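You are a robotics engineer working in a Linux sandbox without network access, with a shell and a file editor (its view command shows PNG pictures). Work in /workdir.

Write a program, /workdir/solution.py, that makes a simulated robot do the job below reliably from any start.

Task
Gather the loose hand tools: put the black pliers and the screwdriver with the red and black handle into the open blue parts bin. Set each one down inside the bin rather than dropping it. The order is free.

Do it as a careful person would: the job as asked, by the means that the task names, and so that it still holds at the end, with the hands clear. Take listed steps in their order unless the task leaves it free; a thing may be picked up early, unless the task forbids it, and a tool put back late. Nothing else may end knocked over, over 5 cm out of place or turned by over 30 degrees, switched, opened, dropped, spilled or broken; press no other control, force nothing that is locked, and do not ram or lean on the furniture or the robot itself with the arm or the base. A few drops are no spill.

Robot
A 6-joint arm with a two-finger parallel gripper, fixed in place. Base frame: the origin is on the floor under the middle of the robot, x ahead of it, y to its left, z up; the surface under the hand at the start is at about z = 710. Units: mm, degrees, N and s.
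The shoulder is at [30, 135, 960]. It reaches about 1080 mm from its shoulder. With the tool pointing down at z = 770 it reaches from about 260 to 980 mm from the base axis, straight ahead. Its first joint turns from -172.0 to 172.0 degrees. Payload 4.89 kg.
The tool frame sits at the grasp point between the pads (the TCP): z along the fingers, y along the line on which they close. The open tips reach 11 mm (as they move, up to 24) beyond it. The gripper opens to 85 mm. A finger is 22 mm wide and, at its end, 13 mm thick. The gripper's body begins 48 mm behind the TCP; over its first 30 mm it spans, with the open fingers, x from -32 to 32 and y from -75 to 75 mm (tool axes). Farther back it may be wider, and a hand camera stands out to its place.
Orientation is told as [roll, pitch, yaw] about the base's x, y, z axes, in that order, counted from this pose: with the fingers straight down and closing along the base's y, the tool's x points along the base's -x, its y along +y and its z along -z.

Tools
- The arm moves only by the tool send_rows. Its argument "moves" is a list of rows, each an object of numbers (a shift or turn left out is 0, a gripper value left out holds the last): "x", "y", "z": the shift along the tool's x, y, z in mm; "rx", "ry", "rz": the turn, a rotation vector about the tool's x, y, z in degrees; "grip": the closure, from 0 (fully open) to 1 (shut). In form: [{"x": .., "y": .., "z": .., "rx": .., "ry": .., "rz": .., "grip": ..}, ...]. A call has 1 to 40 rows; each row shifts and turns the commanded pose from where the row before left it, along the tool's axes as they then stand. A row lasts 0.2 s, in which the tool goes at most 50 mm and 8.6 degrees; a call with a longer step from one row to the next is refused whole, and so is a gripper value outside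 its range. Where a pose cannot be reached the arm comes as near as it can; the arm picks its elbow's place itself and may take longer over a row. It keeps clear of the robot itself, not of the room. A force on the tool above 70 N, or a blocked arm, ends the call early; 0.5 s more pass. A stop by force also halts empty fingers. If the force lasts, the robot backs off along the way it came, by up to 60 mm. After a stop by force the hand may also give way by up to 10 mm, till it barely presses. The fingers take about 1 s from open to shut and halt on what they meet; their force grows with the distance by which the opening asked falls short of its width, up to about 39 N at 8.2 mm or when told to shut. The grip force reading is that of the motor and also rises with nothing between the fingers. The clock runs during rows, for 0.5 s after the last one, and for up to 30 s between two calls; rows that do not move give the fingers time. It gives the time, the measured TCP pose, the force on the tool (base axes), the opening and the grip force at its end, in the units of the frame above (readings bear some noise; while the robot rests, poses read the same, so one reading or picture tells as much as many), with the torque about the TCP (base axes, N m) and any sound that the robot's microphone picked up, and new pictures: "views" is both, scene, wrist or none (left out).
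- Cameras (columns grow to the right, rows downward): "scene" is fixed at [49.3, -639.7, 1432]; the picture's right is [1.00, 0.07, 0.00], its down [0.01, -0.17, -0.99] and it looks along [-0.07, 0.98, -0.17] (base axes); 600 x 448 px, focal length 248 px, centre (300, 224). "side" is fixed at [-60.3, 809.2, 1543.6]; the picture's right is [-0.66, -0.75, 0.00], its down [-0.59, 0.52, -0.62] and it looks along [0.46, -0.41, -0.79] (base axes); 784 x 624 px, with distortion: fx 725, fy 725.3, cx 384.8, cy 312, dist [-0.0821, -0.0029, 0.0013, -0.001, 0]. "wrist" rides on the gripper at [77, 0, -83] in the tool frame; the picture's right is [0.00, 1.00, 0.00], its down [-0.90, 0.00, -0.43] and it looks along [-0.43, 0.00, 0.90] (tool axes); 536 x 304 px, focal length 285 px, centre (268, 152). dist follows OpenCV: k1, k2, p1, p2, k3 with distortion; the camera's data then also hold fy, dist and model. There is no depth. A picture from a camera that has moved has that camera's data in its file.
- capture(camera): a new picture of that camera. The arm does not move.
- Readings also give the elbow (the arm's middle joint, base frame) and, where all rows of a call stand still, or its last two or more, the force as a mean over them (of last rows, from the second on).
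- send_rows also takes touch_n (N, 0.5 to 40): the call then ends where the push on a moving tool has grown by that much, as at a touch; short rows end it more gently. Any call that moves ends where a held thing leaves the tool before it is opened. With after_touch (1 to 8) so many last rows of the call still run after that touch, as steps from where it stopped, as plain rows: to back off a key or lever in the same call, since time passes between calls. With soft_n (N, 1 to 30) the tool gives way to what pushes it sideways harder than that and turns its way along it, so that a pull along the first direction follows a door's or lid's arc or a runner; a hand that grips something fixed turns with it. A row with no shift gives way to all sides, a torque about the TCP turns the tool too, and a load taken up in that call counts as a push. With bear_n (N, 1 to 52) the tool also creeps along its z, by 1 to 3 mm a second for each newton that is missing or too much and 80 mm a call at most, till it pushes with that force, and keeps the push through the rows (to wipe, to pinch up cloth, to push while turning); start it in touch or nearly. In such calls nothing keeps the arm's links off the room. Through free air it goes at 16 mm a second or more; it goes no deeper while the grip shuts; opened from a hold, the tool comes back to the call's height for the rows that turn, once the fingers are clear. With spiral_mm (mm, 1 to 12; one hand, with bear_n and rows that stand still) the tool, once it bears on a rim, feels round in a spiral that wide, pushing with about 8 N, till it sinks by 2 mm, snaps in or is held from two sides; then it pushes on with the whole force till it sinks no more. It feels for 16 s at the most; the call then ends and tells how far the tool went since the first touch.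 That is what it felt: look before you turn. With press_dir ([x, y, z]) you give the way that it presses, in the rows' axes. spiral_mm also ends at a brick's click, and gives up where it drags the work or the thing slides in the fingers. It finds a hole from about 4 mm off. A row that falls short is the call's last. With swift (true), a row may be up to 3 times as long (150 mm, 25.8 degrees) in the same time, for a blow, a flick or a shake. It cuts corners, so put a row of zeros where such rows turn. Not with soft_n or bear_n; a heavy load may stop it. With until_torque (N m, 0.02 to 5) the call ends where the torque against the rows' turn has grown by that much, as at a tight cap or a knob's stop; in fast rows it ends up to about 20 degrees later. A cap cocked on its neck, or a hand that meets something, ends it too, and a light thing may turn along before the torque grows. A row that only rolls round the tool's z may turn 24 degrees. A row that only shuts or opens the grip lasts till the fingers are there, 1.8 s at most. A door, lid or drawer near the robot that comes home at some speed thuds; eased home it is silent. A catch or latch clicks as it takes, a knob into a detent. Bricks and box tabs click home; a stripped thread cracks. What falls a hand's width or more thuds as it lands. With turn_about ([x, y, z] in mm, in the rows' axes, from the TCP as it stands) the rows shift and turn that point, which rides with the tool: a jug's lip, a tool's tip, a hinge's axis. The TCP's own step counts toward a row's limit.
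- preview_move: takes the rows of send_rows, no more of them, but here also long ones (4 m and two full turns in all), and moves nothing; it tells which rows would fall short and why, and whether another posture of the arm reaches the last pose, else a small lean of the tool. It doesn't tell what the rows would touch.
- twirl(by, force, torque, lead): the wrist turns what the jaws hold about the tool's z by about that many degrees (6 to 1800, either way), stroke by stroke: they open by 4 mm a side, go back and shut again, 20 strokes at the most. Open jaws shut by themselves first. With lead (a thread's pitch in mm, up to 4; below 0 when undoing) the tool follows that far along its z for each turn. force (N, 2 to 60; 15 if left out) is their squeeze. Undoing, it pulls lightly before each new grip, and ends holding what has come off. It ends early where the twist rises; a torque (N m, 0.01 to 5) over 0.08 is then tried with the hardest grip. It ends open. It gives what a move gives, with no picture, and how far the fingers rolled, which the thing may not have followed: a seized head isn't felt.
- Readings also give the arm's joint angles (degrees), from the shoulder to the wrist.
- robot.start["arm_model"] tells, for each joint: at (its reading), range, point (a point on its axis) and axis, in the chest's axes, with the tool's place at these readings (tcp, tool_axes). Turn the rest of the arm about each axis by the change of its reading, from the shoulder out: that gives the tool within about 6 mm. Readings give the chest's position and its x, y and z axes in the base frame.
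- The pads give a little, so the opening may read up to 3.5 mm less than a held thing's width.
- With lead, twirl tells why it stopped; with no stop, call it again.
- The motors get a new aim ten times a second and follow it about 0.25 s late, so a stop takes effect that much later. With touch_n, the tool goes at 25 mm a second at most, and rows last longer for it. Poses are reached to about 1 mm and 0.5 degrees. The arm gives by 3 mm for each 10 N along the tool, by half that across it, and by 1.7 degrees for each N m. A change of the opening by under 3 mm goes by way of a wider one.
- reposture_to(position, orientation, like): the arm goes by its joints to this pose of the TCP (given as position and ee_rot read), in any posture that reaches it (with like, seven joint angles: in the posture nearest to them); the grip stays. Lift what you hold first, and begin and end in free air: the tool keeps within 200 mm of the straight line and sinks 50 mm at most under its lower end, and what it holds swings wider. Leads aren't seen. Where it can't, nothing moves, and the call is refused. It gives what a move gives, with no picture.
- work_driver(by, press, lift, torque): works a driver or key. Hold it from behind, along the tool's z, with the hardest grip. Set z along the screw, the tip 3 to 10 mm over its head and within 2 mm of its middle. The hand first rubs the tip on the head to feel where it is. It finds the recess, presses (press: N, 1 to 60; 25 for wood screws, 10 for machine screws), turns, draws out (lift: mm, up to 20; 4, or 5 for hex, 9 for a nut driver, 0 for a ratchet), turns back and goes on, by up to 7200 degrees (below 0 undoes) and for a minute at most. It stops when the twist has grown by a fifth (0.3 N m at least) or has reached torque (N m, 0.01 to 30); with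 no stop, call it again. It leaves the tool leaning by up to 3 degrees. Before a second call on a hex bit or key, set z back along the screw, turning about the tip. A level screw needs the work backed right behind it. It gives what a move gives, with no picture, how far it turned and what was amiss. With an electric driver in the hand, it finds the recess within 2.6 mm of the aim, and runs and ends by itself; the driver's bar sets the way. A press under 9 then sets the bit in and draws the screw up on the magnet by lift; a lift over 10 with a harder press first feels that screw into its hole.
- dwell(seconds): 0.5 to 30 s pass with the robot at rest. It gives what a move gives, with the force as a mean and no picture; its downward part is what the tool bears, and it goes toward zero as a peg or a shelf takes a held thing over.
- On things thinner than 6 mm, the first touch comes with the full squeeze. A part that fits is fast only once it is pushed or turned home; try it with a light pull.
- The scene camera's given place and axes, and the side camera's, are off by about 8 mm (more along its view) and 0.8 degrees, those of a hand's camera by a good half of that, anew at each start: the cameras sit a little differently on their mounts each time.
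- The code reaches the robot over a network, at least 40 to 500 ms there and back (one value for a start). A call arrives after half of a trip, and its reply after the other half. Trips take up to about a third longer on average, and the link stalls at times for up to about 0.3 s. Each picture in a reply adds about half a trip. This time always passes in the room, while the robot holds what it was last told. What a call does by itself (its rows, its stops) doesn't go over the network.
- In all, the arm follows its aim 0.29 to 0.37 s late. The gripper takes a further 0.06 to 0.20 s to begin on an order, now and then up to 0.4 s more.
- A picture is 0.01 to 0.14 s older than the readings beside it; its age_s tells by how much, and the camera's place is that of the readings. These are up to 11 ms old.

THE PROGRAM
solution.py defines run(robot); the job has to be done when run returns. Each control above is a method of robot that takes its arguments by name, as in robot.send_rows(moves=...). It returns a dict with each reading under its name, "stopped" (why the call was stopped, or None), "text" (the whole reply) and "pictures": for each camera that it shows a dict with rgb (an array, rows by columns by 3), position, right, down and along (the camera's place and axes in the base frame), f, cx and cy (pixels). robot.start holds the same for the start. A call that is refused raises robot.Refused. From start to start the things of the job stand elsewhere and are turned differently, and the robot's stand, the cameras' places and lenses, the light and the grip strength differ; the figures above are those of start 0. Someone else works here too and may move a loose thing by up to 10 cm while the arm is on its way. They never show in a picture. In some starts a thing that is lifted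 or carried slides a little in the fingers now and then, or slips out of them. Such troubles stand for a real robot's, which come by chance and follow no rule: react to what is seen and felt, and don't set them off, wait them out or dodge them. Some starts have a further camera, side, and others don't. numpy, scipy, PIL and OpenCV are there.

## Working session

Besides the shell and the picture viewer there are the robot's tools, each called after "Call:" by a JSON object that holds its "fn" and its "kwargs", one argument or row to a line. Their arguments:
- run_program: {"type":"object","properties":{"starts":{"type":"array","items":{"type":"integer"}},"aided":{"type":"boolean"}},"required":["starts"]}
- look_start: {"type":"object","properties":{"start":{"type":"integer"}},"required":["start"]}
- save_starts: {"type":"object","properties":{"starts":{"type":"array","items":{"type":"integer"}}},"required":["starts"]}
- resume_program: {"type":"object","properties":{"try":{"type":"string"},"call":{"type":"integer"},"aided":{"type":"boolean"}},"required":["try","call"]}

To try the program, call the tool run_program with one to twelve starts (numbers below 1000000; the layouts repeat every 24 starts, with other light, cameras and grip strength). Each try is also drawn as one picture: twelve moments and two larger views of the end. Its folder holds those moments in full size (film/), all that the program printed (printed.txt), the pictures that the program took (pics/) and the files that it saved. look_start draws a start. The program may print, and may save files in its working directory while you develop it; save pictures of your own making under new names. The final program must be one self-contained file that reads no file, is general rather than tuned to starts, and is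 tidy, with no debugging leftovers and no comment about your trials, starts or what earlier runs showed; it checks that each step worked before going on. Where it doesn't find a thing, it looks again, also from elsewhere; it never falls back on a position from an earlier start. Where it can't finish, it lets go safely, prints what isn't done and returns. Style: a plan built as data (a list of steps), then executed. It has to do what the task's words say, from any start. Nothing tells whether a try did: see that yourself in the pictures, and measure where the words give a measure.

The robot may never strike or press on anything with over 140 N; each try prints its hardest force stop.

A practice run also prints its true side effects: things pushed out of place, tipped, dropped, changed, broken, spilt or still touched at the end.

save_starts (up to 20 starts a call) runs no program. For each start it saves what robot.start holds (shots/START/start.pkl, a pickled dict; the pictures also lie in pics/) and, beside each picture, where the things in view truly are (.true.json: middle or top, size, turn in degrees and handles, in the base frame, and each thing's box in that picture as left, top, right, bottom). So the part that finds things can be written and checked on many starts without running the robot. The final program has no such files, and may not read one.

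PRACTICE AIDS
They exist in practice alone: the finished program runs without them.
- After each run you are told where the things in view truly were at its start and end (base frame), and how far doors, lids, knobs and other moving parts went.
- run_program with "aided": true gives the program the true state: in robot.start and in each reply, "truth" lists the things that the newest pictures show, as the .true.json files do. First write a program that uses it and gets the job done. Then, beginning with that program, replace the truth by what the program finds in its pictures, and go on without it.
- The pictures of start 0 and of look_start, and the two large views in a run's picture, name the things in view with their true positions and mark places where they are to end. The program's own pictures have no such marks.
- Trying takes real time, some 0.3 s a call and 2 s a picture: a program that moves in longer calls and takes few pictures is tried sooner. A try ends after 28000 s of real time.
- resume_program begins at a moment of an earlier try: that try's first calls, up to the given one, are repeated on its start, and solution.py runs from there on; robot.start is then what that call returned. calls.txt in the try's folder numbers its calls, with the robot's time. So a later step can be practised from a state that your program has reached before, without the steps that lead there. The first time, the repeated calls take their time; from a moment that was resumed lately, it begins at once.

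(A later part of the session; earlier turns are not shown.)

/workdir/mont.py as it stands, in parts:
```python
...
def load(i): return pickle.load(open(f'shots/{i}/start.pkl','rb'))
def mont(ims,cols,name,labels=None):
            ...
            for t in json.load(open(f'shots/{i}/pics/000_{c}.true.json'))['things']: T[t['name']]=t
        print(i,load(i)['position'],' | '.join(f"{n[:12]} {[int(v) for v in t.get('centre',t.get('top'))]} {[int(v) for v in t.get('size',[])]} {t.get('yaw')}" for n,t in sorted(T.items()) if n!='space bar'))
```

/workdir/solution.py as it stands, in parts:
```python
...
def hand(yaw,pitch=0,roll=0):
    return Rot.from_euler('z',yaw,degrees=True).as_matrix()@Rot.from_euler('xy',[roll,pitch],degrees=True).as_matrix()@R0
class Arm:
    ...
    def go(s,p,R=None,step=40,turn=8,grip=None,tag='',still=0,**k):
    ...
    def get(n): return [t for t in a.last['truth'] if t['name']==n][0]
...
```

View /workdir/v/m.png

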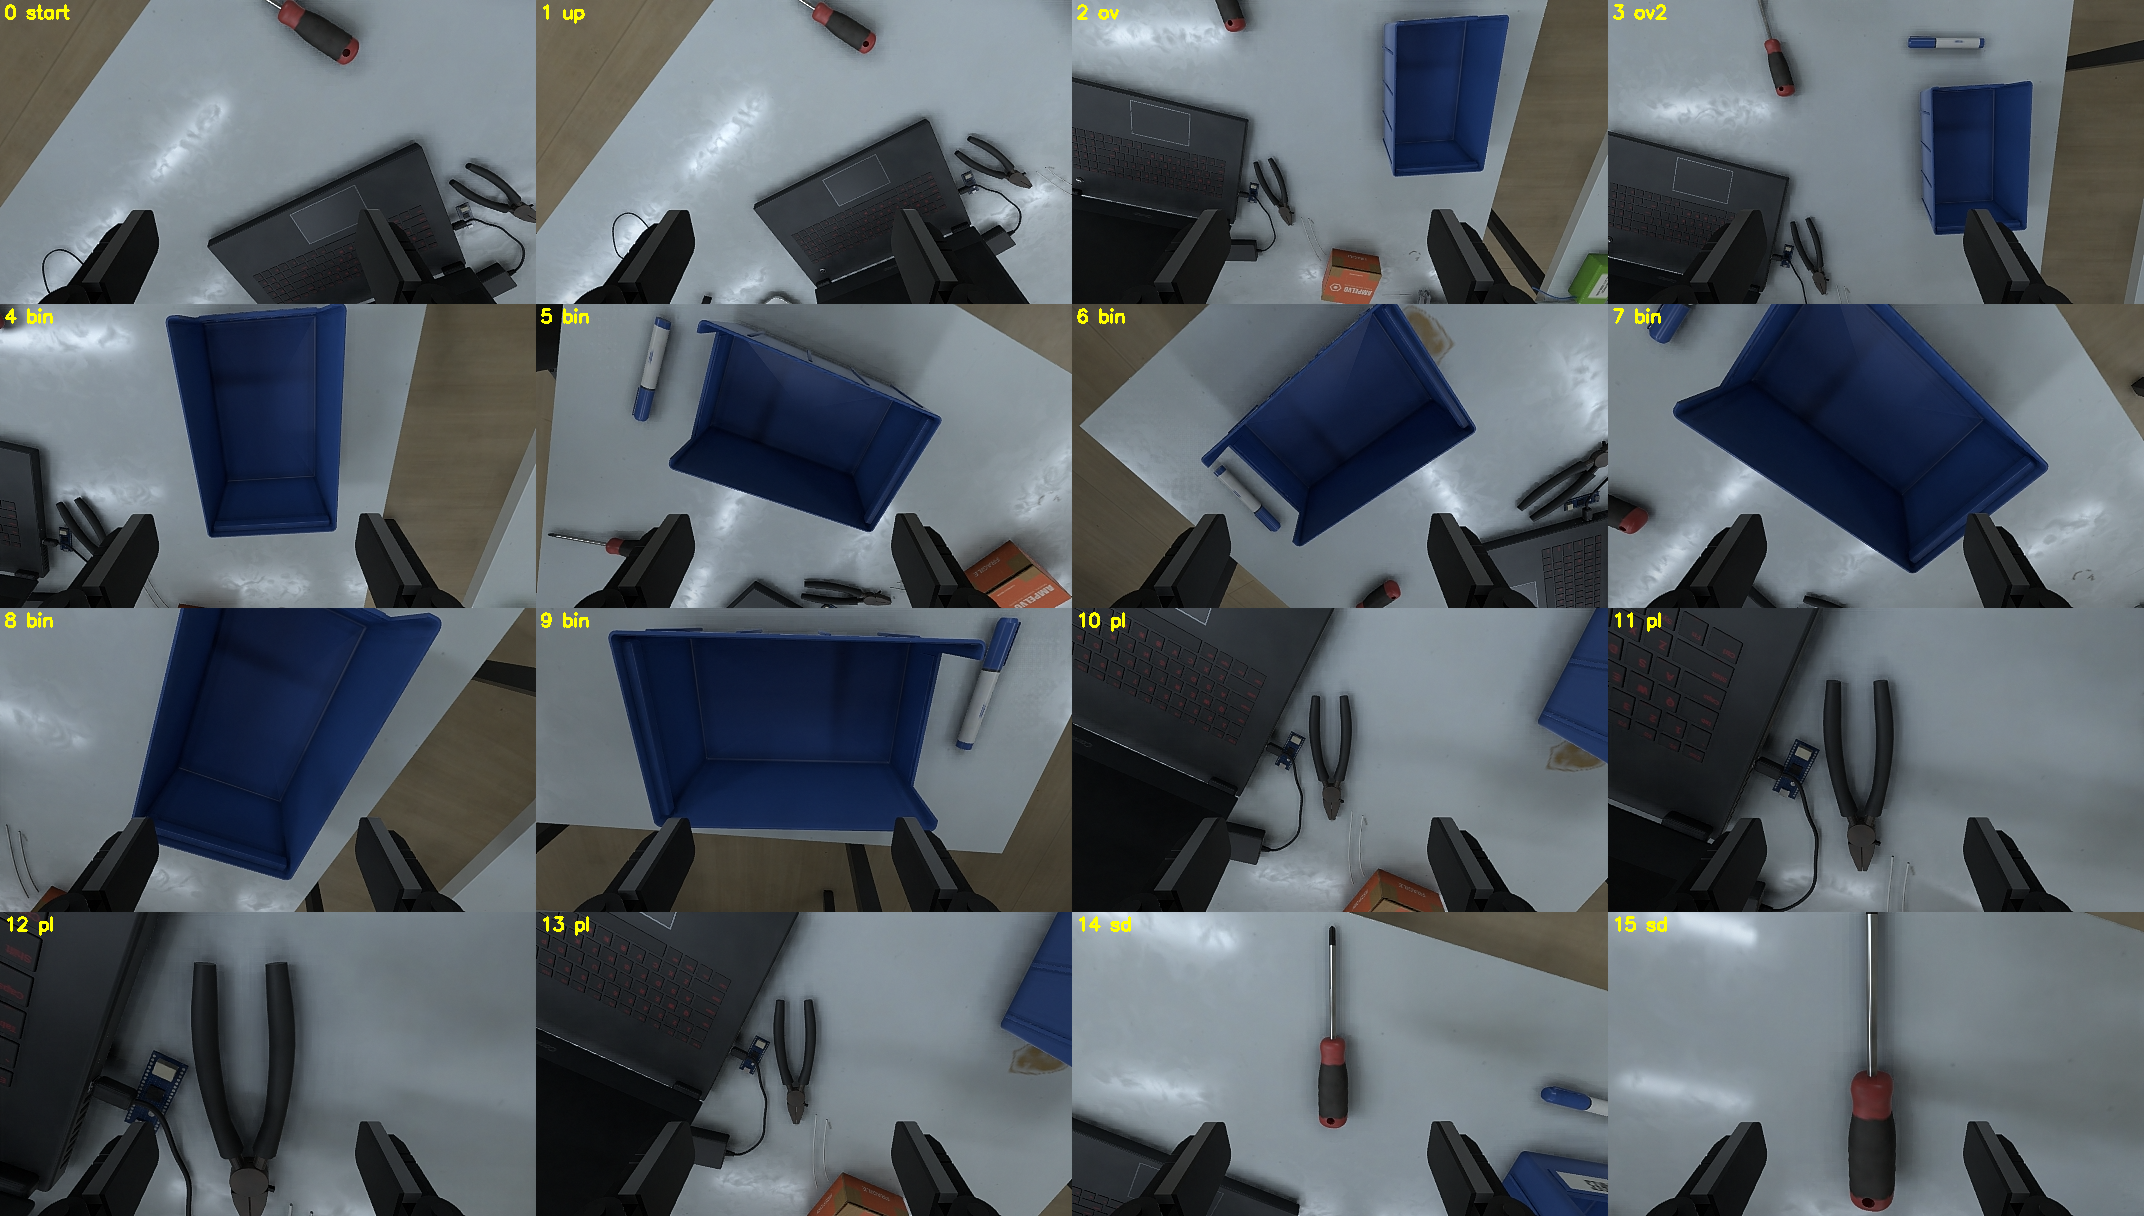

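```bash
mkdir -p /workdir/src; cd /workdir; cp solution.py old_experiment.py
cat > src/a_geometry.py <<'E'
"""Gather the pliers and the screwdriver into the blue parts bin.

The wrist camera finds the bin, is calibrated on the bin's rim, and then finds
each tool. The tool is taken off the table, measured in the hand, lowered into
the bin until it touches, let go and looked at once more. Units are mm,
degrees and N.
"""
import itertools
import math
from dataclasses import dataclass, replace

import cv2
import numpy as np
from scipy.ndimage import gaussian_filter1d, map_coordinates
from scipy.optimize import least_squares
from scipy.spatial.transform import Rotation


class Setback(Exception):
    """A step did not work; its stage may be tried again."""


# ---------------------------------------------------------------- geometry

UP = np.array([0.0, 0.0, 1.0])
FINGERS_DOWN = np.diag([-1.0, 1.0, -1.0])


def heading(angle):
    return np.array([math.cos(math.radians(angle)), math.sin(math.radians(angle)), 0.0])


def direction_of(vector):
    return math.degrees(math.atan2(vector[1], vector[0]))


def wrap(angle):
    return (angle + 180) % 360 - 180


def unit(vectors):
    return vectors / np.linalg.norm(vectors, axis=-1, keepdims=True)


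def turn(vector):
    return Rotation.from_rotvec(vector, degrees=True).as_matrix()


def attitude(yaw, pitch=0.0, roll=0.0):
    return Rotation.from_euler("xyz", [roll, pitch, yaw], degrees=True).as_matrix()


@dataclass(frozen=True, eq=False)
class Frame:
    """A pose: an origin, and three axes as the columns of a matrix."""

    origin: np.ndarray
    axes: np.ndarray

    def out(self, points):
        return self.origin + points @ self.axes.T

    def into(self, points):
        return (points - self.origin) @ self.axes

    def __mul__(self, other):
        return Frame(self.out(other.origin), self.axes @ other.axes)

    def inverse(self):
        return Frame(self.into(np.zeros(3)), self.axes.T)

    def shifted(self, shift):
        return Frame(self.origin + shift, self.axes)

    def at_height(self, z):
        return self.shifted((z - self.origin[2]) * UP)

    def nudged(self, change):
        """Shifted by change[:3] and turned by change[3:6], in its own axes."""
        return self * Frame(np.asarray(change[:3], float), turn(change[3:6]))

    def step_to(self, other):
        """The change for which nudged gives the other frame."""
        step = self.inverse() * other
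        return np.concatenate([step.origin, Rotation.from_matrix(step.axes).as_rotvec(degrees=True)])

    def is_near(self, other, distance, angle):
        step = self.step_to(other)
        return np.linalg.norm(step[:3]) <= distance and np.linalg.norm(step[3:]) <= angle

    @property
    def yaw(self):
        return direction_of(self.axes[:, 0])


IDENTITY = Frame(np.zeros(3), np.eye(3))

# ------------------------------------------------------------ arm and hand

SHOULDER = np.array([60.0, 0.0, 960.0])  # where the first two joint axes meet
WRIST_OFFSET = 134  # of the wrist, sideways from the plane of the arm
WRIST_LINK = 100
HAND_LENGTH = 242
ARM_STRETCH = (230, 807)
WRIST_ROLL_LIMIT = 169
FULL_GAP = 85
FINGER_THICKNESS = 13
CAMERA_IN_HAND = np.array([77.0, 0.0, -83.0])


def azimuth_of(position):
    return direction_of(position - SHOULDER)


def posture(hand):
    """The arm's bearing, its stretch and the last joint's angle for a hand pose."""
    side_axis, fingers = hand.axes[:, 0], hand.axes[:, 2]
    wrist = hand.origin - HAND_LENGTH * fingers - SHOULDER
    radius = max(math.hypot(wrist[0], wrist[1]), WRIST_OFFSET)
    bearing = direction_of(wrist) - math.degrees(math.asin(WRIST_OFFSET / radius))
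    left = heading(bearing + 90)
    link = unit(np.cross(left, fingers))
    stretch = np.linalg.norm(wrist - WRIST_OFFSET * left + WRIST_LINK * link)
    roll = math.degrees(math.atan2(-link @ hand.axes[:, 1], link @ side_axis))
    return bearing, stretch, roll


def can_reach(hand):
    _, stretch, roll = posture(hand)
    return ARM_STRETCH[0] <= stretch <= ARM_STRETCH[1] and abs(roll) <= WRIST_ROLL_LIMIT


def tip_reach(gap):
    """How far beyond the TCP the fingers end; they swing on parallel links."""
    return math.sqrt(57.5 ** 2 - (gap / 2 - 5.5) ** 2) - 33


def fingertips(gap):
    half = gap / 2 + FINGER_THICKNESS
    return np.array([(x, y, tip_reach(gap)) for x in (-11, 11) for y in (-half, half)])


def hand_hull(gap):
    """Points round the fingers, the gripper's body and the camera, in tool axes."""
    sections = [  # z, least x, most x, half width
        (tip_reach(gap), -11, 11, gap / 2 + FINGER_THICKNESS),
        (-38, -14, 14, gap / 2 + 32),
        (-55, -32, 32, 38),
        (-70, -10, 10, 62 + gap / 16),
        (-74, -43, 98, 23),
        (-95, -54, 107, 28),
        (-130, -54, 107, 45),
    ]
    points = []
    for z, back, front, half in sections:
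        points += [(x, y, z) for x in np.linspace(back, front, 7) for y in (-half, half)]
        points += [(x, y, z) for x in (back, front) for y in np.linspace(-half, half, 7)[1:-1]]
    return np.array(points)


# --------------------------------------------------------------------- bin
# The bin's frame lies on the table under its middle; x points to its low front.

RIM = np.array([117.4, 75.0, 125.0])  # half length, half width, height
FLOOR = np.array([110.5, 68.0, 4.0])  # inner half length, half width, height
WALL_SLOPE = 4 / 125
FRONT_HEIGHT = 68
LEDGE_EDGE, LEDGE_HEIGHT = 104, 112  # a ledge juts out from the back wall


def bin_walls():
    """The floor and the four walls, as quadrilaterals."""
    def corner(along, across, height):
        inset = (RIM[2] - height) * 0.04
        return along * (RIM[0] - inset), across * (RIM[1] - inset), height

    ring = [(1, 1), (-1, 1), (-1, -1), (1, -1)]
    tops = [RIM[2], RIM[2], RIM[2], FRONT_HEIGHT]
    walls = [[corner(*a, 0), corner(*b, 0), corner(*b, top), corner(*a, top)]
             for a, b, top in zip(ring, ring[1:] + ring[:1], tops)]
    return np.array(walls + [[corner(*a, 0) for a in ring]])


def bin_rim():
    """Points on the walls' upper outer edges, each with its edge's tangent and outward normal."""
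    length, width, height = RIM
    edges = [((10 - length, width, height), (length - 10, width, height)),
             ((length - 10, -width, height), (10 - length, -width, height)),
             ((-length, 10 - width, height), (-length, width - 10, height)),
             ((length, width - 14, FRONT_HEIGHT), (length, 14 - width, FRONT_HEIGHT))]
    points = np.concatenate([np.linspace(a, b, 25) for a, b in edges])
    tangents = np.repeat([unit(np.subtract(b, a)) for a, b in edges], 25, axis=0)
    return points, tangents, np.cross(UP, tangents)


BIN_WALLS = bin_walls()
RIM_POINTS, RIM_TANGENTS, RIM_NORMALS = bin_rim()


def room_inside(points):
    """The least and the most (x, y) shift at which points can come straight down into the bin."""
    along, across, height = points[points[:, 2] < RIM[2] + 8].T
    side = FLOOR[1] + WALL_SLOPE * height
    end = FLOOR[0] + WALL_SLOPE * height
    back = np.where(height < LEDGE_HEIGHT + 3, LEDGE_EDGE, end)
    front = np.where(height < FRONT_HEIGHT + 8, end, np.inf)
    return (np.array([np.max(-back - along), np.max(-side - across)]),
            np.array([np.min(front - along), np.min(side - across)]))


def clearance_from_bin(points):
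    """How far points that come straight down stay from the bin's walls, all inside or all outside."""
    least, most = room_inside(points)
    low = points[points[:, 2] < RIM[2] + 12]
    outside = (np.abs(low[:, :2]) - RIM[:2]).max(axis=1).min()
    return max(outside, min(-least.max(), most.min()))


# ------------------------------------------------------------------- tools
# A tool's frame lies in the middle of its axis; x points to its working end.

@dataclass(frozen=True)
class Grip:
    """A way to hold a tool."""

    point: tuple  # x, y in the tool's frame
    skew: float  # of the hand against the tool; at 0 the camera is over the handle's end
    width: float
    opening: float  # of the fingers as they come down
    cost: float


class Tool:
    """A tool as chains of balls, from which its outline is drawn for any view.

    Each limb is (hinge side, [(x, y, radius), ...]); limbs of the hinge sides
    1 and -1 swing apart about the pivot when the tool is spread.
    """

    def __init__(self, name, axis_height, tip_clearance, limbs, grips, red=(), pivot=0.0, spreads=(0,)):
        self.name, self.axis_height, self.tip_clearance = name, axis_height, tip_clearance
        self.grips, self.pivot, self.spreads = grips, np.array([pivot, 0, 0]), spreads
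        rows = []
        for side, beads in limbs:
            beads = np.array(beads, float)
            along = np.linspace(beads[0, 0], beads[-1, 0], int(np.ptp(beads[:, 0]) / 4) + 2)
            across, radius = (np.interp(along, beads[:, 0], beads[:, k]) for k in (1, 2))
            course = np.arctan(np.gradient(across, along))
            taper = np.arcsin(np.clip(-np.gradient(radius, along), -0.9, 0.9))
            for k, ball in enumerate(zip(along, across, radius, course)):
                angles = [taper[k], np.pi - taper[k]]
                if k in (0, len(along) - 1):
                    angles += list(np.radians([40, 65, 90, 115, 140]) * (1 if k else -1))
                rows += [(*ball, side, angle, index == 0) for index, angle in enumerate(angles)]
        along, across, self.radii, self.course, self.side, self.angle, first = np.array(rows).T
        self.centres = np.column_stack([along, across, np.zeros_like(along)])
        self.first = first > 0  # a ball has several outline points; this marks one of them
        self.is_red = np.array([any(a <= x <= b for a, b in red) for x in along[self.first]])

    def spread_by(self, spread):
        """The centre and the chain's tangent at each outline point."""
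        swing = -self.side * math.radians(spread) / 2
        x, y, z = (self.centres - self.pivot).T
        cos, sin = np.cos(swing), np.sin(swing)
        centres = self.pivot + np.column_stack([cos * x - sin * y, sin * x + cos * y, z])
        return centres, np.column_stack([np.cos(self.course + swing), np.sin(self.course + swing), z])


@dataclass(frozen=True, eq=False)
class ToolPose:
    """Where a tool is, in some frame, and how far it is spread."""

    tool: Tool
    frame: Frame
    spread: float = 0.0

    def through(self, frame):
        return replace(self, frame=frame * self.frame)

    def balls(self):
        first = self.tool.first
        return self.frame.out(self.tool.spread_by(self.spread)[0][first]), self.tool.radii[first]

    def hull(self):
        centres, radii = self.balls()
        return np.concatenate([centres + radii[:, None] * way for way in (*np.eye(3), *-np.eye(3))])


PLIERS_HANDLE = [(-82, 16.0, 4.7), (-70, 17.4, 5.6), (-55, 19.0, 6.2), (-40, 19.2, 6.4), (-25, 18.4, 6.2),
                 (-10, 16.9, 6.1), (5, 14.2, 6.3), (21, 10.4, 6.8)]
PLIERS = Tool(
    "pliers", axis_height=7, tip_clearance=1.3, pivot=44.3, spreads=(0, 8, 16, 24),
    limbs=[(1, PLIERS_HANDLE), (-1, [(x, -y, radius) for x, y, radius in PLIERS_HANDLE]),
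           (0, [(44.3, 0, 12.3), (56, 0, 11.6), (68, 0, 8.6), (82, 0, 4.4)])],
    grips=[Grip((0, 0), 0, 46, 56, 0), Grip((0, 0), 180, 46, 56, 1),
           Grip((-14, 17.4), -6, 13, 20, 2), Grip((-14, -17.4), 6, 13, 20, 2),
           Grip((-14, 17.4), 174, 13, 20, 3), Grip((-14, -17.4), -174, 13, 20, 3)])
SCREWDRIVER = Tool(
    "screwdriver", axis_height=15.5, tip_clearance=5, red=[(-102, -86), (-22, 2)],
    limbs=[(0, [(-87, 0, 15.0), (-70, 0, 16.2), (-50, 0, 15.3), (-35, 0, 13.5), (-23, 0, 12.4), (-9, 0, 12.0)]),
           (0, [(6, 0, 3.0), (99, 0, 3.0)])],
    grips=[Grip((-48, 0), 180, 30, 48, 0), Grip((-48, 0), 0, 30, 48, 4),
           Grip((-32, 0), 180, 27, 46, 5), Grip((-64, 0), 180, 32, 48, 6)])


def lies_in_bin(pose):
    """Whether a tool, given in the bin's frame, lies low down between the walls."""
    centres, _ = pose.balls()
    return bool((np.abs(centres[:, :2]) < FLOOR[:2] + 4).all() and centres[:, 2].max() < 55)


E
cat > src/b_vision.py <<'E'
# ------------------------------------------------------------------ vision

BLUE = 0.18  # blueness from which a pixel counts as part of the bin
CELL = 2.0  # size of a cell in the plan view in which tools are sought


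class View:
    """One wrist picture, with the colour measures that the finders use."""

    def __init__(self, picture, mount, hand, gap):
        red, green, blue = cv2.split(cv2.GaussianBlur(picture["rgb"].astype(np.float32), (0, 0), 0.8) + 4)
        self.blueness = (blue - red) / (blue + red)
        self.redness = (red - green) / (red + green)
        self.dark_bin = red  # the bin is darker than the table in this channel
        self.dark_tools = blue * green / red  # black and red are darker than table and bin in this one
        self.focal = picture["f"]
        self.centre = np.array([picture["cx"], picture["cy"]]) - 0.5
        self.reported = Frame(np.array(picture["position"], float),
                              np.column_stack([picture[axis] for axis in ("right", "down", "along")]))
        self.camera = self.reported * mount
        self.hand = hand
        self.open = np.ones(red.shape, np.uint8)  # where the hand does not hide the scene
        finger = [(x, gap / 2 + y, z) for x in (-15, 15) for y, z in
                  ((-3, tip_reach(gap) + 3), (17, tip_reach(gap) + 3), (-3, -45), (36, -35))]
        for side in (1, -1):
            self.hide(hand.out(np.array(finger) * (1, side, 1)))

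    def project(self, points, camera=None):
        seen = (camera or self.camera).into(points)
        pixels = self.centre + self.focal * seen[..., :2] / np.maximum(seen[..., 2:], 1)
        return np.clip(pixels, -5000, 5000)

    def point_at(self, pixel, z):
        ray = self.camera.axes @ np.append((np.asarray(pixel) - self.centre) / self.focal, 1)
        return self.camera.origin + ray * (z - self.camera.origin[2]) / min(ray[2], -0.3)

    def hide(self, points):
        cv2.fillConvexPoly(self.open, cv2.convexHull(self.project(points).astype(np.int32)), 0)

    def hide_tool(self, pose):
        for centre, radius in zip(*pose.balls()):
            self.hide(centre + (radius + 4) * unit(np.array(list(itertools.product((-1, 0.01, 1), repeat=3)))))

    def sample(self, image, pixels):
        return map_coordinates(image, [pixels[..., 1], pixels[..., 0]], order=1, output=np.float32)

    def shows(self, pixels):
        return self.sample(self.open, pixels) > 0.99

    def find_edges(self, image, pixels, normals, reach):
        """Seeks a step from dark to bright within reach pixels along each normal.

        Gives the steps' pixels and whether each is a clear one.
        """
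        offsets = np.linspace(-1, 1, 41) * np.maximum(reach, 3)[:, None]
        probes = pixels[:, None] + offsets[..., None] * normals[:, None]
        profiles, shown = self.sample(image, probes), self.shows(probes)
        rise = gaussian_filter1d(profiles, 1.5, axis=1, order=1, mode="nearest")
        rise[cv2.erode(shown.astype(np.uint8), np.ones((1, 9), np.uint8)) == 0] = 0
        rows, best = np.arange(len(pixels)), np.clip(rise.argmax(axis=1), 1, 39)
        before, peak, after = (rise[rows, best + k] for k in (-1, 0, 1))
        fraction = np.clip((after - before) / np.maximum(4 * peak - 2 * before - 2 * after, 1e-6), -1, 1)
        edges = probes[rows, best] + fraction[:, None] * (probes[:, 1] - probes[:, 0])
        inner, outer = edges - 2.5 * normals, edges + 2.5 * normals
        clear = self.sample(image, outer) > 1.3 * self.sample(image, inner)
        return edges, clear & self.shows(inner) & self.shows(outer)


def fit_outline(outline, sight, spread, reaches):
    """Adjusts parameters, from zero, until an outline lies on the edges in the pictures.

    outline(x) gives the outline's pixels. sight(x, reach) gives their normals,
    the edges found near them, which of those are clear, which points are in
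    view, and the pixels per mm. spread tells how far each parameter is
    expected to go. Gives the parameters and the share of the outline in view
    that lies on an edge.
    """
    x = np.zeros(len(spread))
    for reach in reaches:
        normals, edges, clear, shown, scale = sight(x, reach)
        used = clear & shown
        tolerance = np.maximum(0.15 * reach * scale, 0.4)[used]

        def misfit(trial):
            error = ((outline(trial) - edges) * normals).sum(axis=1)[used] / tolerance
            return np.concatenate([np.sign(error) * np.sqrt(np.log1p(error ** 2)), trial / spread])

        x = least_squares(misfit, x, x_scale=spread, max_nfev=12).x
    error = np.abs(((outline(x) - edges) * normals).sum(axis=1))
    return x, (used & (error < np.maximum(1.2 * scale, 1.2))).sum() / max(shown.sum(), 30)


def bin_overlap(views):
    """A function that tells how well a bin at some frame covers the views' blue, from 0 to 1."""
    masks = [(view, view.blueness[2::4, 2::4] > BLUE, view.open[2::4, 2::4] > 0) for view in views]

    def overlap(frame):
        both = either = 0
        for view, blue, shown in masks:
            drawn = np.zeros(blue.shape, np.uint8)
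            for wall in (view.project(frame.out(BIN_WALLS)) - 2) / 4:
                cv2.fillConvexPoly(drawn, np.round(wall * 8).astype(np.int32), 1, shift=3)
            both += np.count_nonzero(drawn & blue & shown)
            either += np.count_nonzero((drawn | blue) & shown)
        return both / max(either, 1)

    return overlap


def spot_bin(views, table):
    """The bin's rough frame, from the largest blue patch in the first view, or None."""
    view = views[0]
    blue = ((view.blueness > BLUE) & (view.open > 0)).astype(np.uint8)
    count, _, stats, middles = cv2.connectedComponentsWithStats(blue)
    if count < 2:
        return None
    largest = 1 + stats[1:, cv2.CC_STAT_AREA].argmax()
    middle = view.point_at(middles[largest], table + RIM[2] / 2)
    if stats[largest, cv2.CC_STAT_AREA] * (view.camera.into(middle)[2] / view.focal) ** 2 < 90 ** 2:
        return None
    overlap, results = bin_overlap(views), []
    for yaw in range(0, 360, 45):
        frame, stride = Frame(middle, attitude(yaw)).at_height(table), 32
        score = overlap(frame)
        while stride >= 2:
            trials = [frame.nudged(sign * stride * way) for sign in (1, -1)
                      for way in np.diag([1, 1, 0, 0, 0, 0.5])[[0, 1, 5]]]
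            scores = [overlap(trial) for trial in trials]
            if max(scores) > score:
                score, frame = max(scores), trials[int(np.argmax(scores))]
            else:
                stride /= 2
        results.append((score, frame))
    score, frame = max(results, key=lambda result: result[0])
    return frame if score > 0.55 else None


def fit_bin(views, guess, mount, calibrate=False):
    """Fits the rim. Gives the bin's frame, the camera's mounting error and the rim's support.

    Only with calibrate may the mounting error and the table's height change.
    """
    spread = np.array([10, 10, 4] + [15, 3, 3, 3, 0.4, 0.4, 0.4] * calibrate, float)

    def unpack(x):
        x = np.append(x, np.zeros(10 - len(x)))
        return guess.nudged([x[0], x[1], x[3], 0, 0, x[2]]), mount.nudged(x[4:])

    def outline(x, shift=0):
        frame, error = unpack(x)
        return np.concatenate([view.project(frame.out(RIM_POINTS + shift), view.reported * error) for view in views])

    def sight(x, reach):
        frame, pixels = unpack(x)[0], outline(x)
        along = outline(x, RIM_TANGENTS) - pixels
        scale = np.linalg.norm(along, axis=1) + 1e-9
        normals = along[:, ::-1] * (1, -1) / scale[:, None]
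        found = []
        for view, part in zip(views, np.split(np.arange(len(pixels)), len(views))):
            edges, clear = view.find_edges(view.dark_bin, pixels[part], normals[part], reach * scale[part])
            clear &= view.sample(view.blueness, edges - 2.5 * normals[part]) > BLUE
            from_inside = ((RIM_POINTS - frame.into(view.camera.origin)) * RIM_NORMALS).sum(axis=1) > 5
            found.append((edges, clear, from_inside & view.shows(pixels[part])))
        return (normals, *map(np.concatenate, zip(*found)), scale)

    x, support = fit_outline(outline, sight, spread, (16, 8, 4, 2.5))
    return (*unpack(x), support)


def plan_view(view, z):
    """The picture as seen from straight above on the level z: darkness, redness, and cell (0, 0)."""
    rows, columns = view.open.shape
    corners = np.array([view.point_at((x, y), z) for x in (0, columns) for y in (0, rows)])
    low = np.maximum(corners.min(axis=0), view.camera.origin - 750)
    high = np.minimum(corners.max(axis=0), view.camera.origin + 750)
    x, y = np.meshgrid(np.arange(low[0], high[0], CELL), np.arange(low[1], high[1], CELL))
    pixels = view.project(np.stack([x, y, np.full_like(x, z)], axis=-1))
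    shown = view.shows(pixels)
    light = view.sample(view.dark_tools, pixels)
    around = cv2.morphologyEx(light, cv2.MORPH_CLOSE, cv2.getStructuringElement(cv2.MORPH_ELLIPSE, (23, 23)))
    darkness = np.clip((around - light) / (0.6 * around + 10), 0, 1) * shown
    redness = np.clip((view.sample(view.redness, pixels) - 0.08) / 0.15, 0, 1) * shown
    return darkness, redness, np.array([low[0], low[1], z])


def draw_discs(shape, corner, cell, centres, radii):
    image = np.zeros(shape, np.uint8)
    for centre, radius in zip((centres[:, :2] - corner[:2]) * 8 / cell, radii * 8 / cell):
        cv2.circle(image, (round(centre[0]), round(centre[1])), max(round(radius), 0), 1, -1, shift=3)
    return image.astype(np.float32)


def tool_templates(pose):
    """Kernels that answer with 1 to the tool's darkness and to its redness."""
    centres, radii = pose.balls()

    def draw(chosen, growth):
        return draw_discs((117, 117), np.full(2, -58 * CELL), CELL, centres[chosen], radii[chosen] + growth)

    def contrast(part, rest):
        return part / max(part.sum(), 1) - rest / rest.sum()

    every, red = np.ones(len(radii), bool), pose.tool.is_red
    body, ring = draw(every, -1.5), draw(every, 8) - draw(every, 2)
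    black = draw_discs((117, 117), np.full(2, -58 * CELL), CELL, centres[~red], np.minimum(radii[~red], 6))
    painted = draw_discs((117, 117), np.full(2, -58 * CELL), CELL, centres[red], radii[red] * 0.6)
    return contrast(body, ring), contrast(painted, np.maximum(black - painted, ring))


def spot_tool(view, tool, support):
    """The likeliest pose of a tool that lies on the level support, and its score from 0 to 1."""
    darkness, redness, corner = plan_view(view, support + tool.axis_height)
    best = (None, 0.0)
    for spread, yaw in itertools.product(tool.spreads, range(0, 360, 5)):
        pose = ToolPose(tool, Frame(np.zeros(3), attitude(yaw)), spread)
        dark_kernel, red_kernel = tool_templates(pose)
        scores = cv2.filter2D(darkness, -1, dark_kernel, borderType=cv2.BORDER_CONSTANT)
        if tool.is_red.any():
            red_scores = cv2.filter2D(redness, -1, red_kernel, borderType=cv2.BORDER_CONSTANT)
            scores = np.sqrt(np.maximum(scores, 0) * np.maximum(red_scores, 0))
        _, score, _, (column, row) = cv2.minMaxLoc(scores)
        if score > best[1]:
            best = (replace(pose, frame=pose.frame.shifted(corner + (CELL * column, CELL * row, 0))), score)
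    return best


def fit_tool(view, guess, spread, about=np.zeros(3), reaches=(7, 4, 2.5, 2)):
    """Fits a tool's outline. Gives its pose and the outline's support.

    spread holds the expected errors of the shift, of the turn about the given
    point of the tool, and of the hinge.
    """
    tool = guess.tool
    pivoted = guess.frame * IDENTITY.shifted(about)

    def unpack(x):
        return ToolPose(tool, pivoted.nudged(x) * IDENTITY.shifted(-about), guess.spread + x[6])

    def surface(x):
        pose = unpack(x)
        centres, tangents = tool.spread_by(pose.spread)
        rays = pose.frame.out(centres) - view.camera.origin
        sideways = unit(np.cross(tangents @ pose.frame.axes.T, rays))
        outward = np.cos(tool.angle)[:, None] * sideways + np.sin(tool.angle)[:, None] * np.cross(unit(rays), sideways)
        apparent = tool.radii * (1 + 0.5 * tool.radii ** 2 / (rays ** 2).sum(axis=1))
        return view.camera.origin + rays + apparent[:, None] * outward, outward

    def sight(x, reach):
        points, outward = surface(x)
        pixels = view.project(points)
        normals = view.project(points + outward) - pixels
        scale = np.linalg.norm(normals, axis=1) + 1e-9
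        normals /= scale[:, None]
        centres, radii = unpack(x).balls()
        passing = np.linalg.norm(np.cross(unit(points - view.camera.origin)[:, None], centres - view.camera.origin), axis=2)
        shown = (passing > radii - 0.7).all(axis=1) & view.shows(pixels) & (tool.radii > 3.5)
        return (normals, *view.find_edges(view.dark_tools, pixels, normals, reach * scale), shown, scale)

    x, support = fit_outline(lambda x: view.project(surface(x)[0]), sight, np.array(spread, float), reaches)
    return unpack(x), support


E
cat > dv.py <<'E'
import pickle,glob,sys,json,time,os
import numpy as np, cv2
from mont import mont
for f in sorted(glob.glob('/workdir/src/[a-y]_*.py')): exec(compile(open(f).read(),f,'exec'))
def hand_of(r):
    roll,pitch,yaw=r['ee_rot']; return Frame(np.array(r['position'],float),attitude(yaw,pitch,roll)@FINGERS_DOWN)
def view_of(r,mount=IDENTITY): return View(r['pictures']['wrist'],mount,hand_of(r),r['finger_gap'])
def truth(r,name):
    for t in r.get('truth',[]):
        if name in t['name']: return t
def true_pose(r,tool):
    t=truth(r,tool.name)
    if t is None: return None
    c=np.array(t['centre'],float)
    if tool is PLIERS:
        y=t['yaw']+180; return ToolPose(tool,Frame(c-6.3*heading(y+90),attitude(y)))
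    return ToolPose(tool,Frame(c,attitude(t['yaw'])))
def true_bin(r):
    t=truth(r,'bin')
    if t is None: return None
    return Frame(np.array(t['top'],float)-4*UP,attitude(t['yaw']-90))
def show(r,v,poses=(),bins=(),s=2):
    a=(255*(r['pictures']['wrist']['rgb']/255.)**.6).astype(np.uint8)
    a[v.open==0,1]+=25
    a=cv2.resize(a,None,fx=s,fy=s,interpolation=cv2.INTER_CUBIC)
    def dots(P,c):
        for u in v.project(P): cv2.circle(a,tuple(np.round(u*s+(s-1)/2).astype(int).tolist()),1,c,-1)
    for b in bins: dots(b.out(RIM_POINTS),(255,255,0))
    for p in poses:
        t=p.tool; c,tg=t.spread_by(p.spread); rays=p.frame.out(c)-v.camera.origin
        sd=unit(np.cross(tg@p.frame.axes.T,rays)); o=np.cos(t.angle)[:,None]*sd+np.sin(t.angle)[:,None]*np.cross(unit(rays),sd)
        dots(v.camera.origin+rays+(t.radii*(1+.5*t.radii**2/(rays**2).sum(1)))[:,None]*o,(0,255,0))
    return a
np.set_printoptions(precision=1,suppress=True,linewidth=200)
E
cat > t1.py <<'E'
from dv import *
L=[r for _,r in pickle.load(open('runs/003_start0/log.pkl','rb'))]
for r in L[2:10]: print(np.round(posture(hand_of(r)),1),r['joint angles'])
t=time.time()
for k in range(2,10):
    b=spot_bin([view_of(L[k])],710); print(k,b.origin,round(b.yaw,1),bin_overlap([view_of(L[k])])(b))
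print(time.time()-t);t=time.time()
V=[view_of(L[k]) for k in (4,5,6,7,9)]
b=spot_bin(V,710); print(b.origin,b.yaw,time.time()-t)
b,m,s=fit_bin(V,b,IDENTITY,True); print(b.origin,b.yaw,np.round(IDENTITY.step_to(m),2).tolist(),s,time.time()-t)
ims=[]
for k in range(0,16):
    v=view_of(L[k],m); ps=[]
    for tool in (PLIERS,SCREWDRIVER):
        t=time.time();p,sc=spot_tool(v,tool,b.origin[2]);t1=time.time()-t
        if p is None: continue
        q,su=fit_tool(v,p,(5,5,.5,1,1,5,4)); 
        print(k,tool.name,round(sc,2),p.frame.origin,round(p.frame.yaw),p.spread,'|',q.frame.origin,round(q.frame.yaw,1),round(q.spread,1),round(su,2),round(t1,1),round(time.time()-t-t1,2))
        if sc>.3: ps.append(q)
    if k in(3,9,11,12,14,15): ims.append(show(L[k],v,ps,[b]))
mont(ims,2,'v/m.png')
E
python t1.py
```

```text
[ 43.3 661.2  -1.5] [43.3, 13.6, 0.0, 72.0, 85.4, 89.8, -1.5]
[ 43.  719.9  -2.2] [43.0, 23.4, 0.0, 56.4, 65.0, 90.6, -2.3]
[ 58.  626.3  13.1] [58.1, 24.0, 0.0, 80.0, 103.8, 90.2, 13.2]
[ 60.1 647.5  79.9] [60.0, 27.4, 0.0, 75.3, 102.6, 90.0, 79.9]
[ 59.2 671.1 139.5] [59.1, 31.1, 0.0, 69.7, 101.0, 89.7, 139.4]
[ 57.5 620.6  57.6] [57.5, 30.4, 0.0, 81.2, 111.6, 90.0, 57.7]
[ 57.6 620.7 -12.7] [57.6, 30.4, 0.0, 81.2, 111.7, 90.0, -12.7]
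[ 57.6 619.5 -82.4] [57.6, 30.2, 0.0, 81.5, 111.8, 90.2, -82.4]
2 [317.2 642.9 710. ] -129.0 0.936411149825784
3 [318.3 639.4 710. ] -133.0 0.9194097616345063
4 [316.8 641.8 710. ] -131.0 0.9476211261457879
5 [313.8 638.9 710. ] -131.0 0.8941964285714286
6 [304.3 640.  710. ] -132.0 0.933142311365807
7 [310.6 639.9 710. ] -132.0 0.9486057955166758
8 [314.5 642.7 710. ] -131.0 0.9698177676537585
9 [309.9 650.7 710. ] -132.0 0.9352925316796981
0.7605006694793701
[310.9 641.6 710. ] -131.00000000000003 0.3405725955963135
[310.6 645.7 707.5] -131.1863438605353 [4.8, -3.51, -2.17, -0.08, 0.1, 0.0] 0.9974025974025974 0.5106244087219238
0 pliers 0.78 [678.4 599.6 714.5] 60 0 | [682.  603.8 715. ] 60.2 0.5 0.93 3.1 0.16
0 screwdriver 0.7 [418.8 261.4 723. ] -120 0 | [419.8 258.8 723.3] -119.6 0.0 0.9 1.4 0.14
1 pliers 0.77 [681.1 604.  714.5] 60 0 | [681.7 603.9 714.8] 60.3 0.4 0.94 5.1 0.16
1 screwdriver 0.72 [419.5 261.8 723. ] -120 0 | [419.7 258.8 723.2] -119.6 0.0 0.96 2.3 0.12
2 pliers 0.7 [682.  604.3 714.5] 60 0 | [683.3 603.8 714.8] 60.8 0.4 0.9 11.0 0.14
2 screwdriver 0.46 [711.3 803.5 723. ] -65 0 | [715.1 804.8 723.1] -65.2 0.0 0.54 5.4 0.16
3 pliers 0.7 [680.5 601.8 714.5] 60 0 | [682.7 603.6 714.8] 60.9 0.5 0.91 11.4 0.17
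3 screwdriver 0.74 [417.7 258.8 723. ] -120 0 | [418.3 258.6 723.2] -121.6 0.0 0.94 5.7 0.17
4 pliers 0.38 [675.6 517.1 714.5] -135 8 | [671.6 513.8 714.4] -138.0 6.9 0.5 5.1 0.18
4 screwdriver 0.12 [690.9 826.3 723. ] 110 0 | [702.1 828.6 723.2] 118.3 0.0 0.23 2.0 0.13
5 pliers 0.52 [681.6 604.2 714.5] 60 0 | [684.2 602.8 714.8] 60.6 0.3 0.73 4.3 0.16
5 screwdriver 0.19 [640.4 891.3 723. ] -145 0 | [647.1 889.6 723.1] -149.4 0.0 0.57 1.7 0.16
6 pliers 0.5 [673.2 597.3 714.5] 65 0 | [683.3 602.9 714.7] 60.7 0.2 0.85 3.8 0.21
6 screwdriver 0.53 [468.9 352.6 723. ] 55 0 | [470.7 345.5 723.1] 52.0 0.0 0.4 2.0 0.2
7 pliers 0.28 [614.8 506.5 714.5] 70 24 | [614.6 507.  714.5] 66.6 20.7 0.13 3.2 0.2
7 screwdriver 0.37 [485.2 312.4 723. ] -45 0 | [480.5 320.4 722.9] -43.7 0.0 0.31 2.1 0.31
8 pliers 0.27 [336.5 917.7 714.5] 85 8 | [334.4 922.4 714.6] 81.1 14.1 0.16 5.1 0.27
9 pliers 0.27 [ 49.5 759.1 714.5] -40 24 | [ 42.4 762.5 714.6] -41.7 25.0 0.33 7.2 0.34
10 pliers 0.76 [680.7 601.5 714.5] 60 0 | [682.1 602.5 715.3] 60.5 0.6 0.94 6.2 0.37
10 screwdriver 0.52 [717.  795.3 723. ] -65 0 | [718.7 801.  723.1] -63.8 0.0 0.46 2.4 0.19
11 pliers 0.74 [681.5 603.1 714.5] 60 0 | [681.9 602.2 715.9] 60.6 0.6 0.86 4.0 0.28
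11 screwdriver 0.07 [789.8 454.9 723. ] -10 0 | [790.4 453.9 723.1] -11.2 0.0 0.24 1.7 0.32
12 pliers 0.73 [681.2 601.8 714.5] 60 0 | [681.8 601.8 716.7] 60.1 0.2 0.86 3.6 0.36
12 screwdriver 0.07 [739.6 479.6 723. ] -75 0 | [737.7 473.1 723. ] -77.3 0.0 0.24 1.2 0.32
13 pliers 0.77 [680.1 601.  714.5] 60 0 | [682.2 602.5 715.3] 60.4 0.6 0.92 6.5 0.36
13 screwdriver 0.52 [716.6 796.8 723. ] -65 0 | [718.4 800.8 723.1] -63.6 0.0 0.47 2.2 0.18
14 pliers 0.31 [419.8 222.8 714.5] 80 24 | [419.8 223.8 714.5] 81.2 25.4 0.2 3.7 0.21
14 screwdriver 0.6 [422.1 266.6 723. ] -120 0 | [417.6 256.6 723.5] -120.1 0.0 0.87 1.4 0.29
15 pliers 0.32 [457.4 310.8 714.5] -130 8 | [454.4 305.1 714.5] -130.2 8.0 0.2 2.7 0.31
15 screwdriver 0.56 [415.8 256.6 723. ] -120 0 | [417.8 256.3 723.8] -120.1 0.0 0.96 1.3 0.3
```

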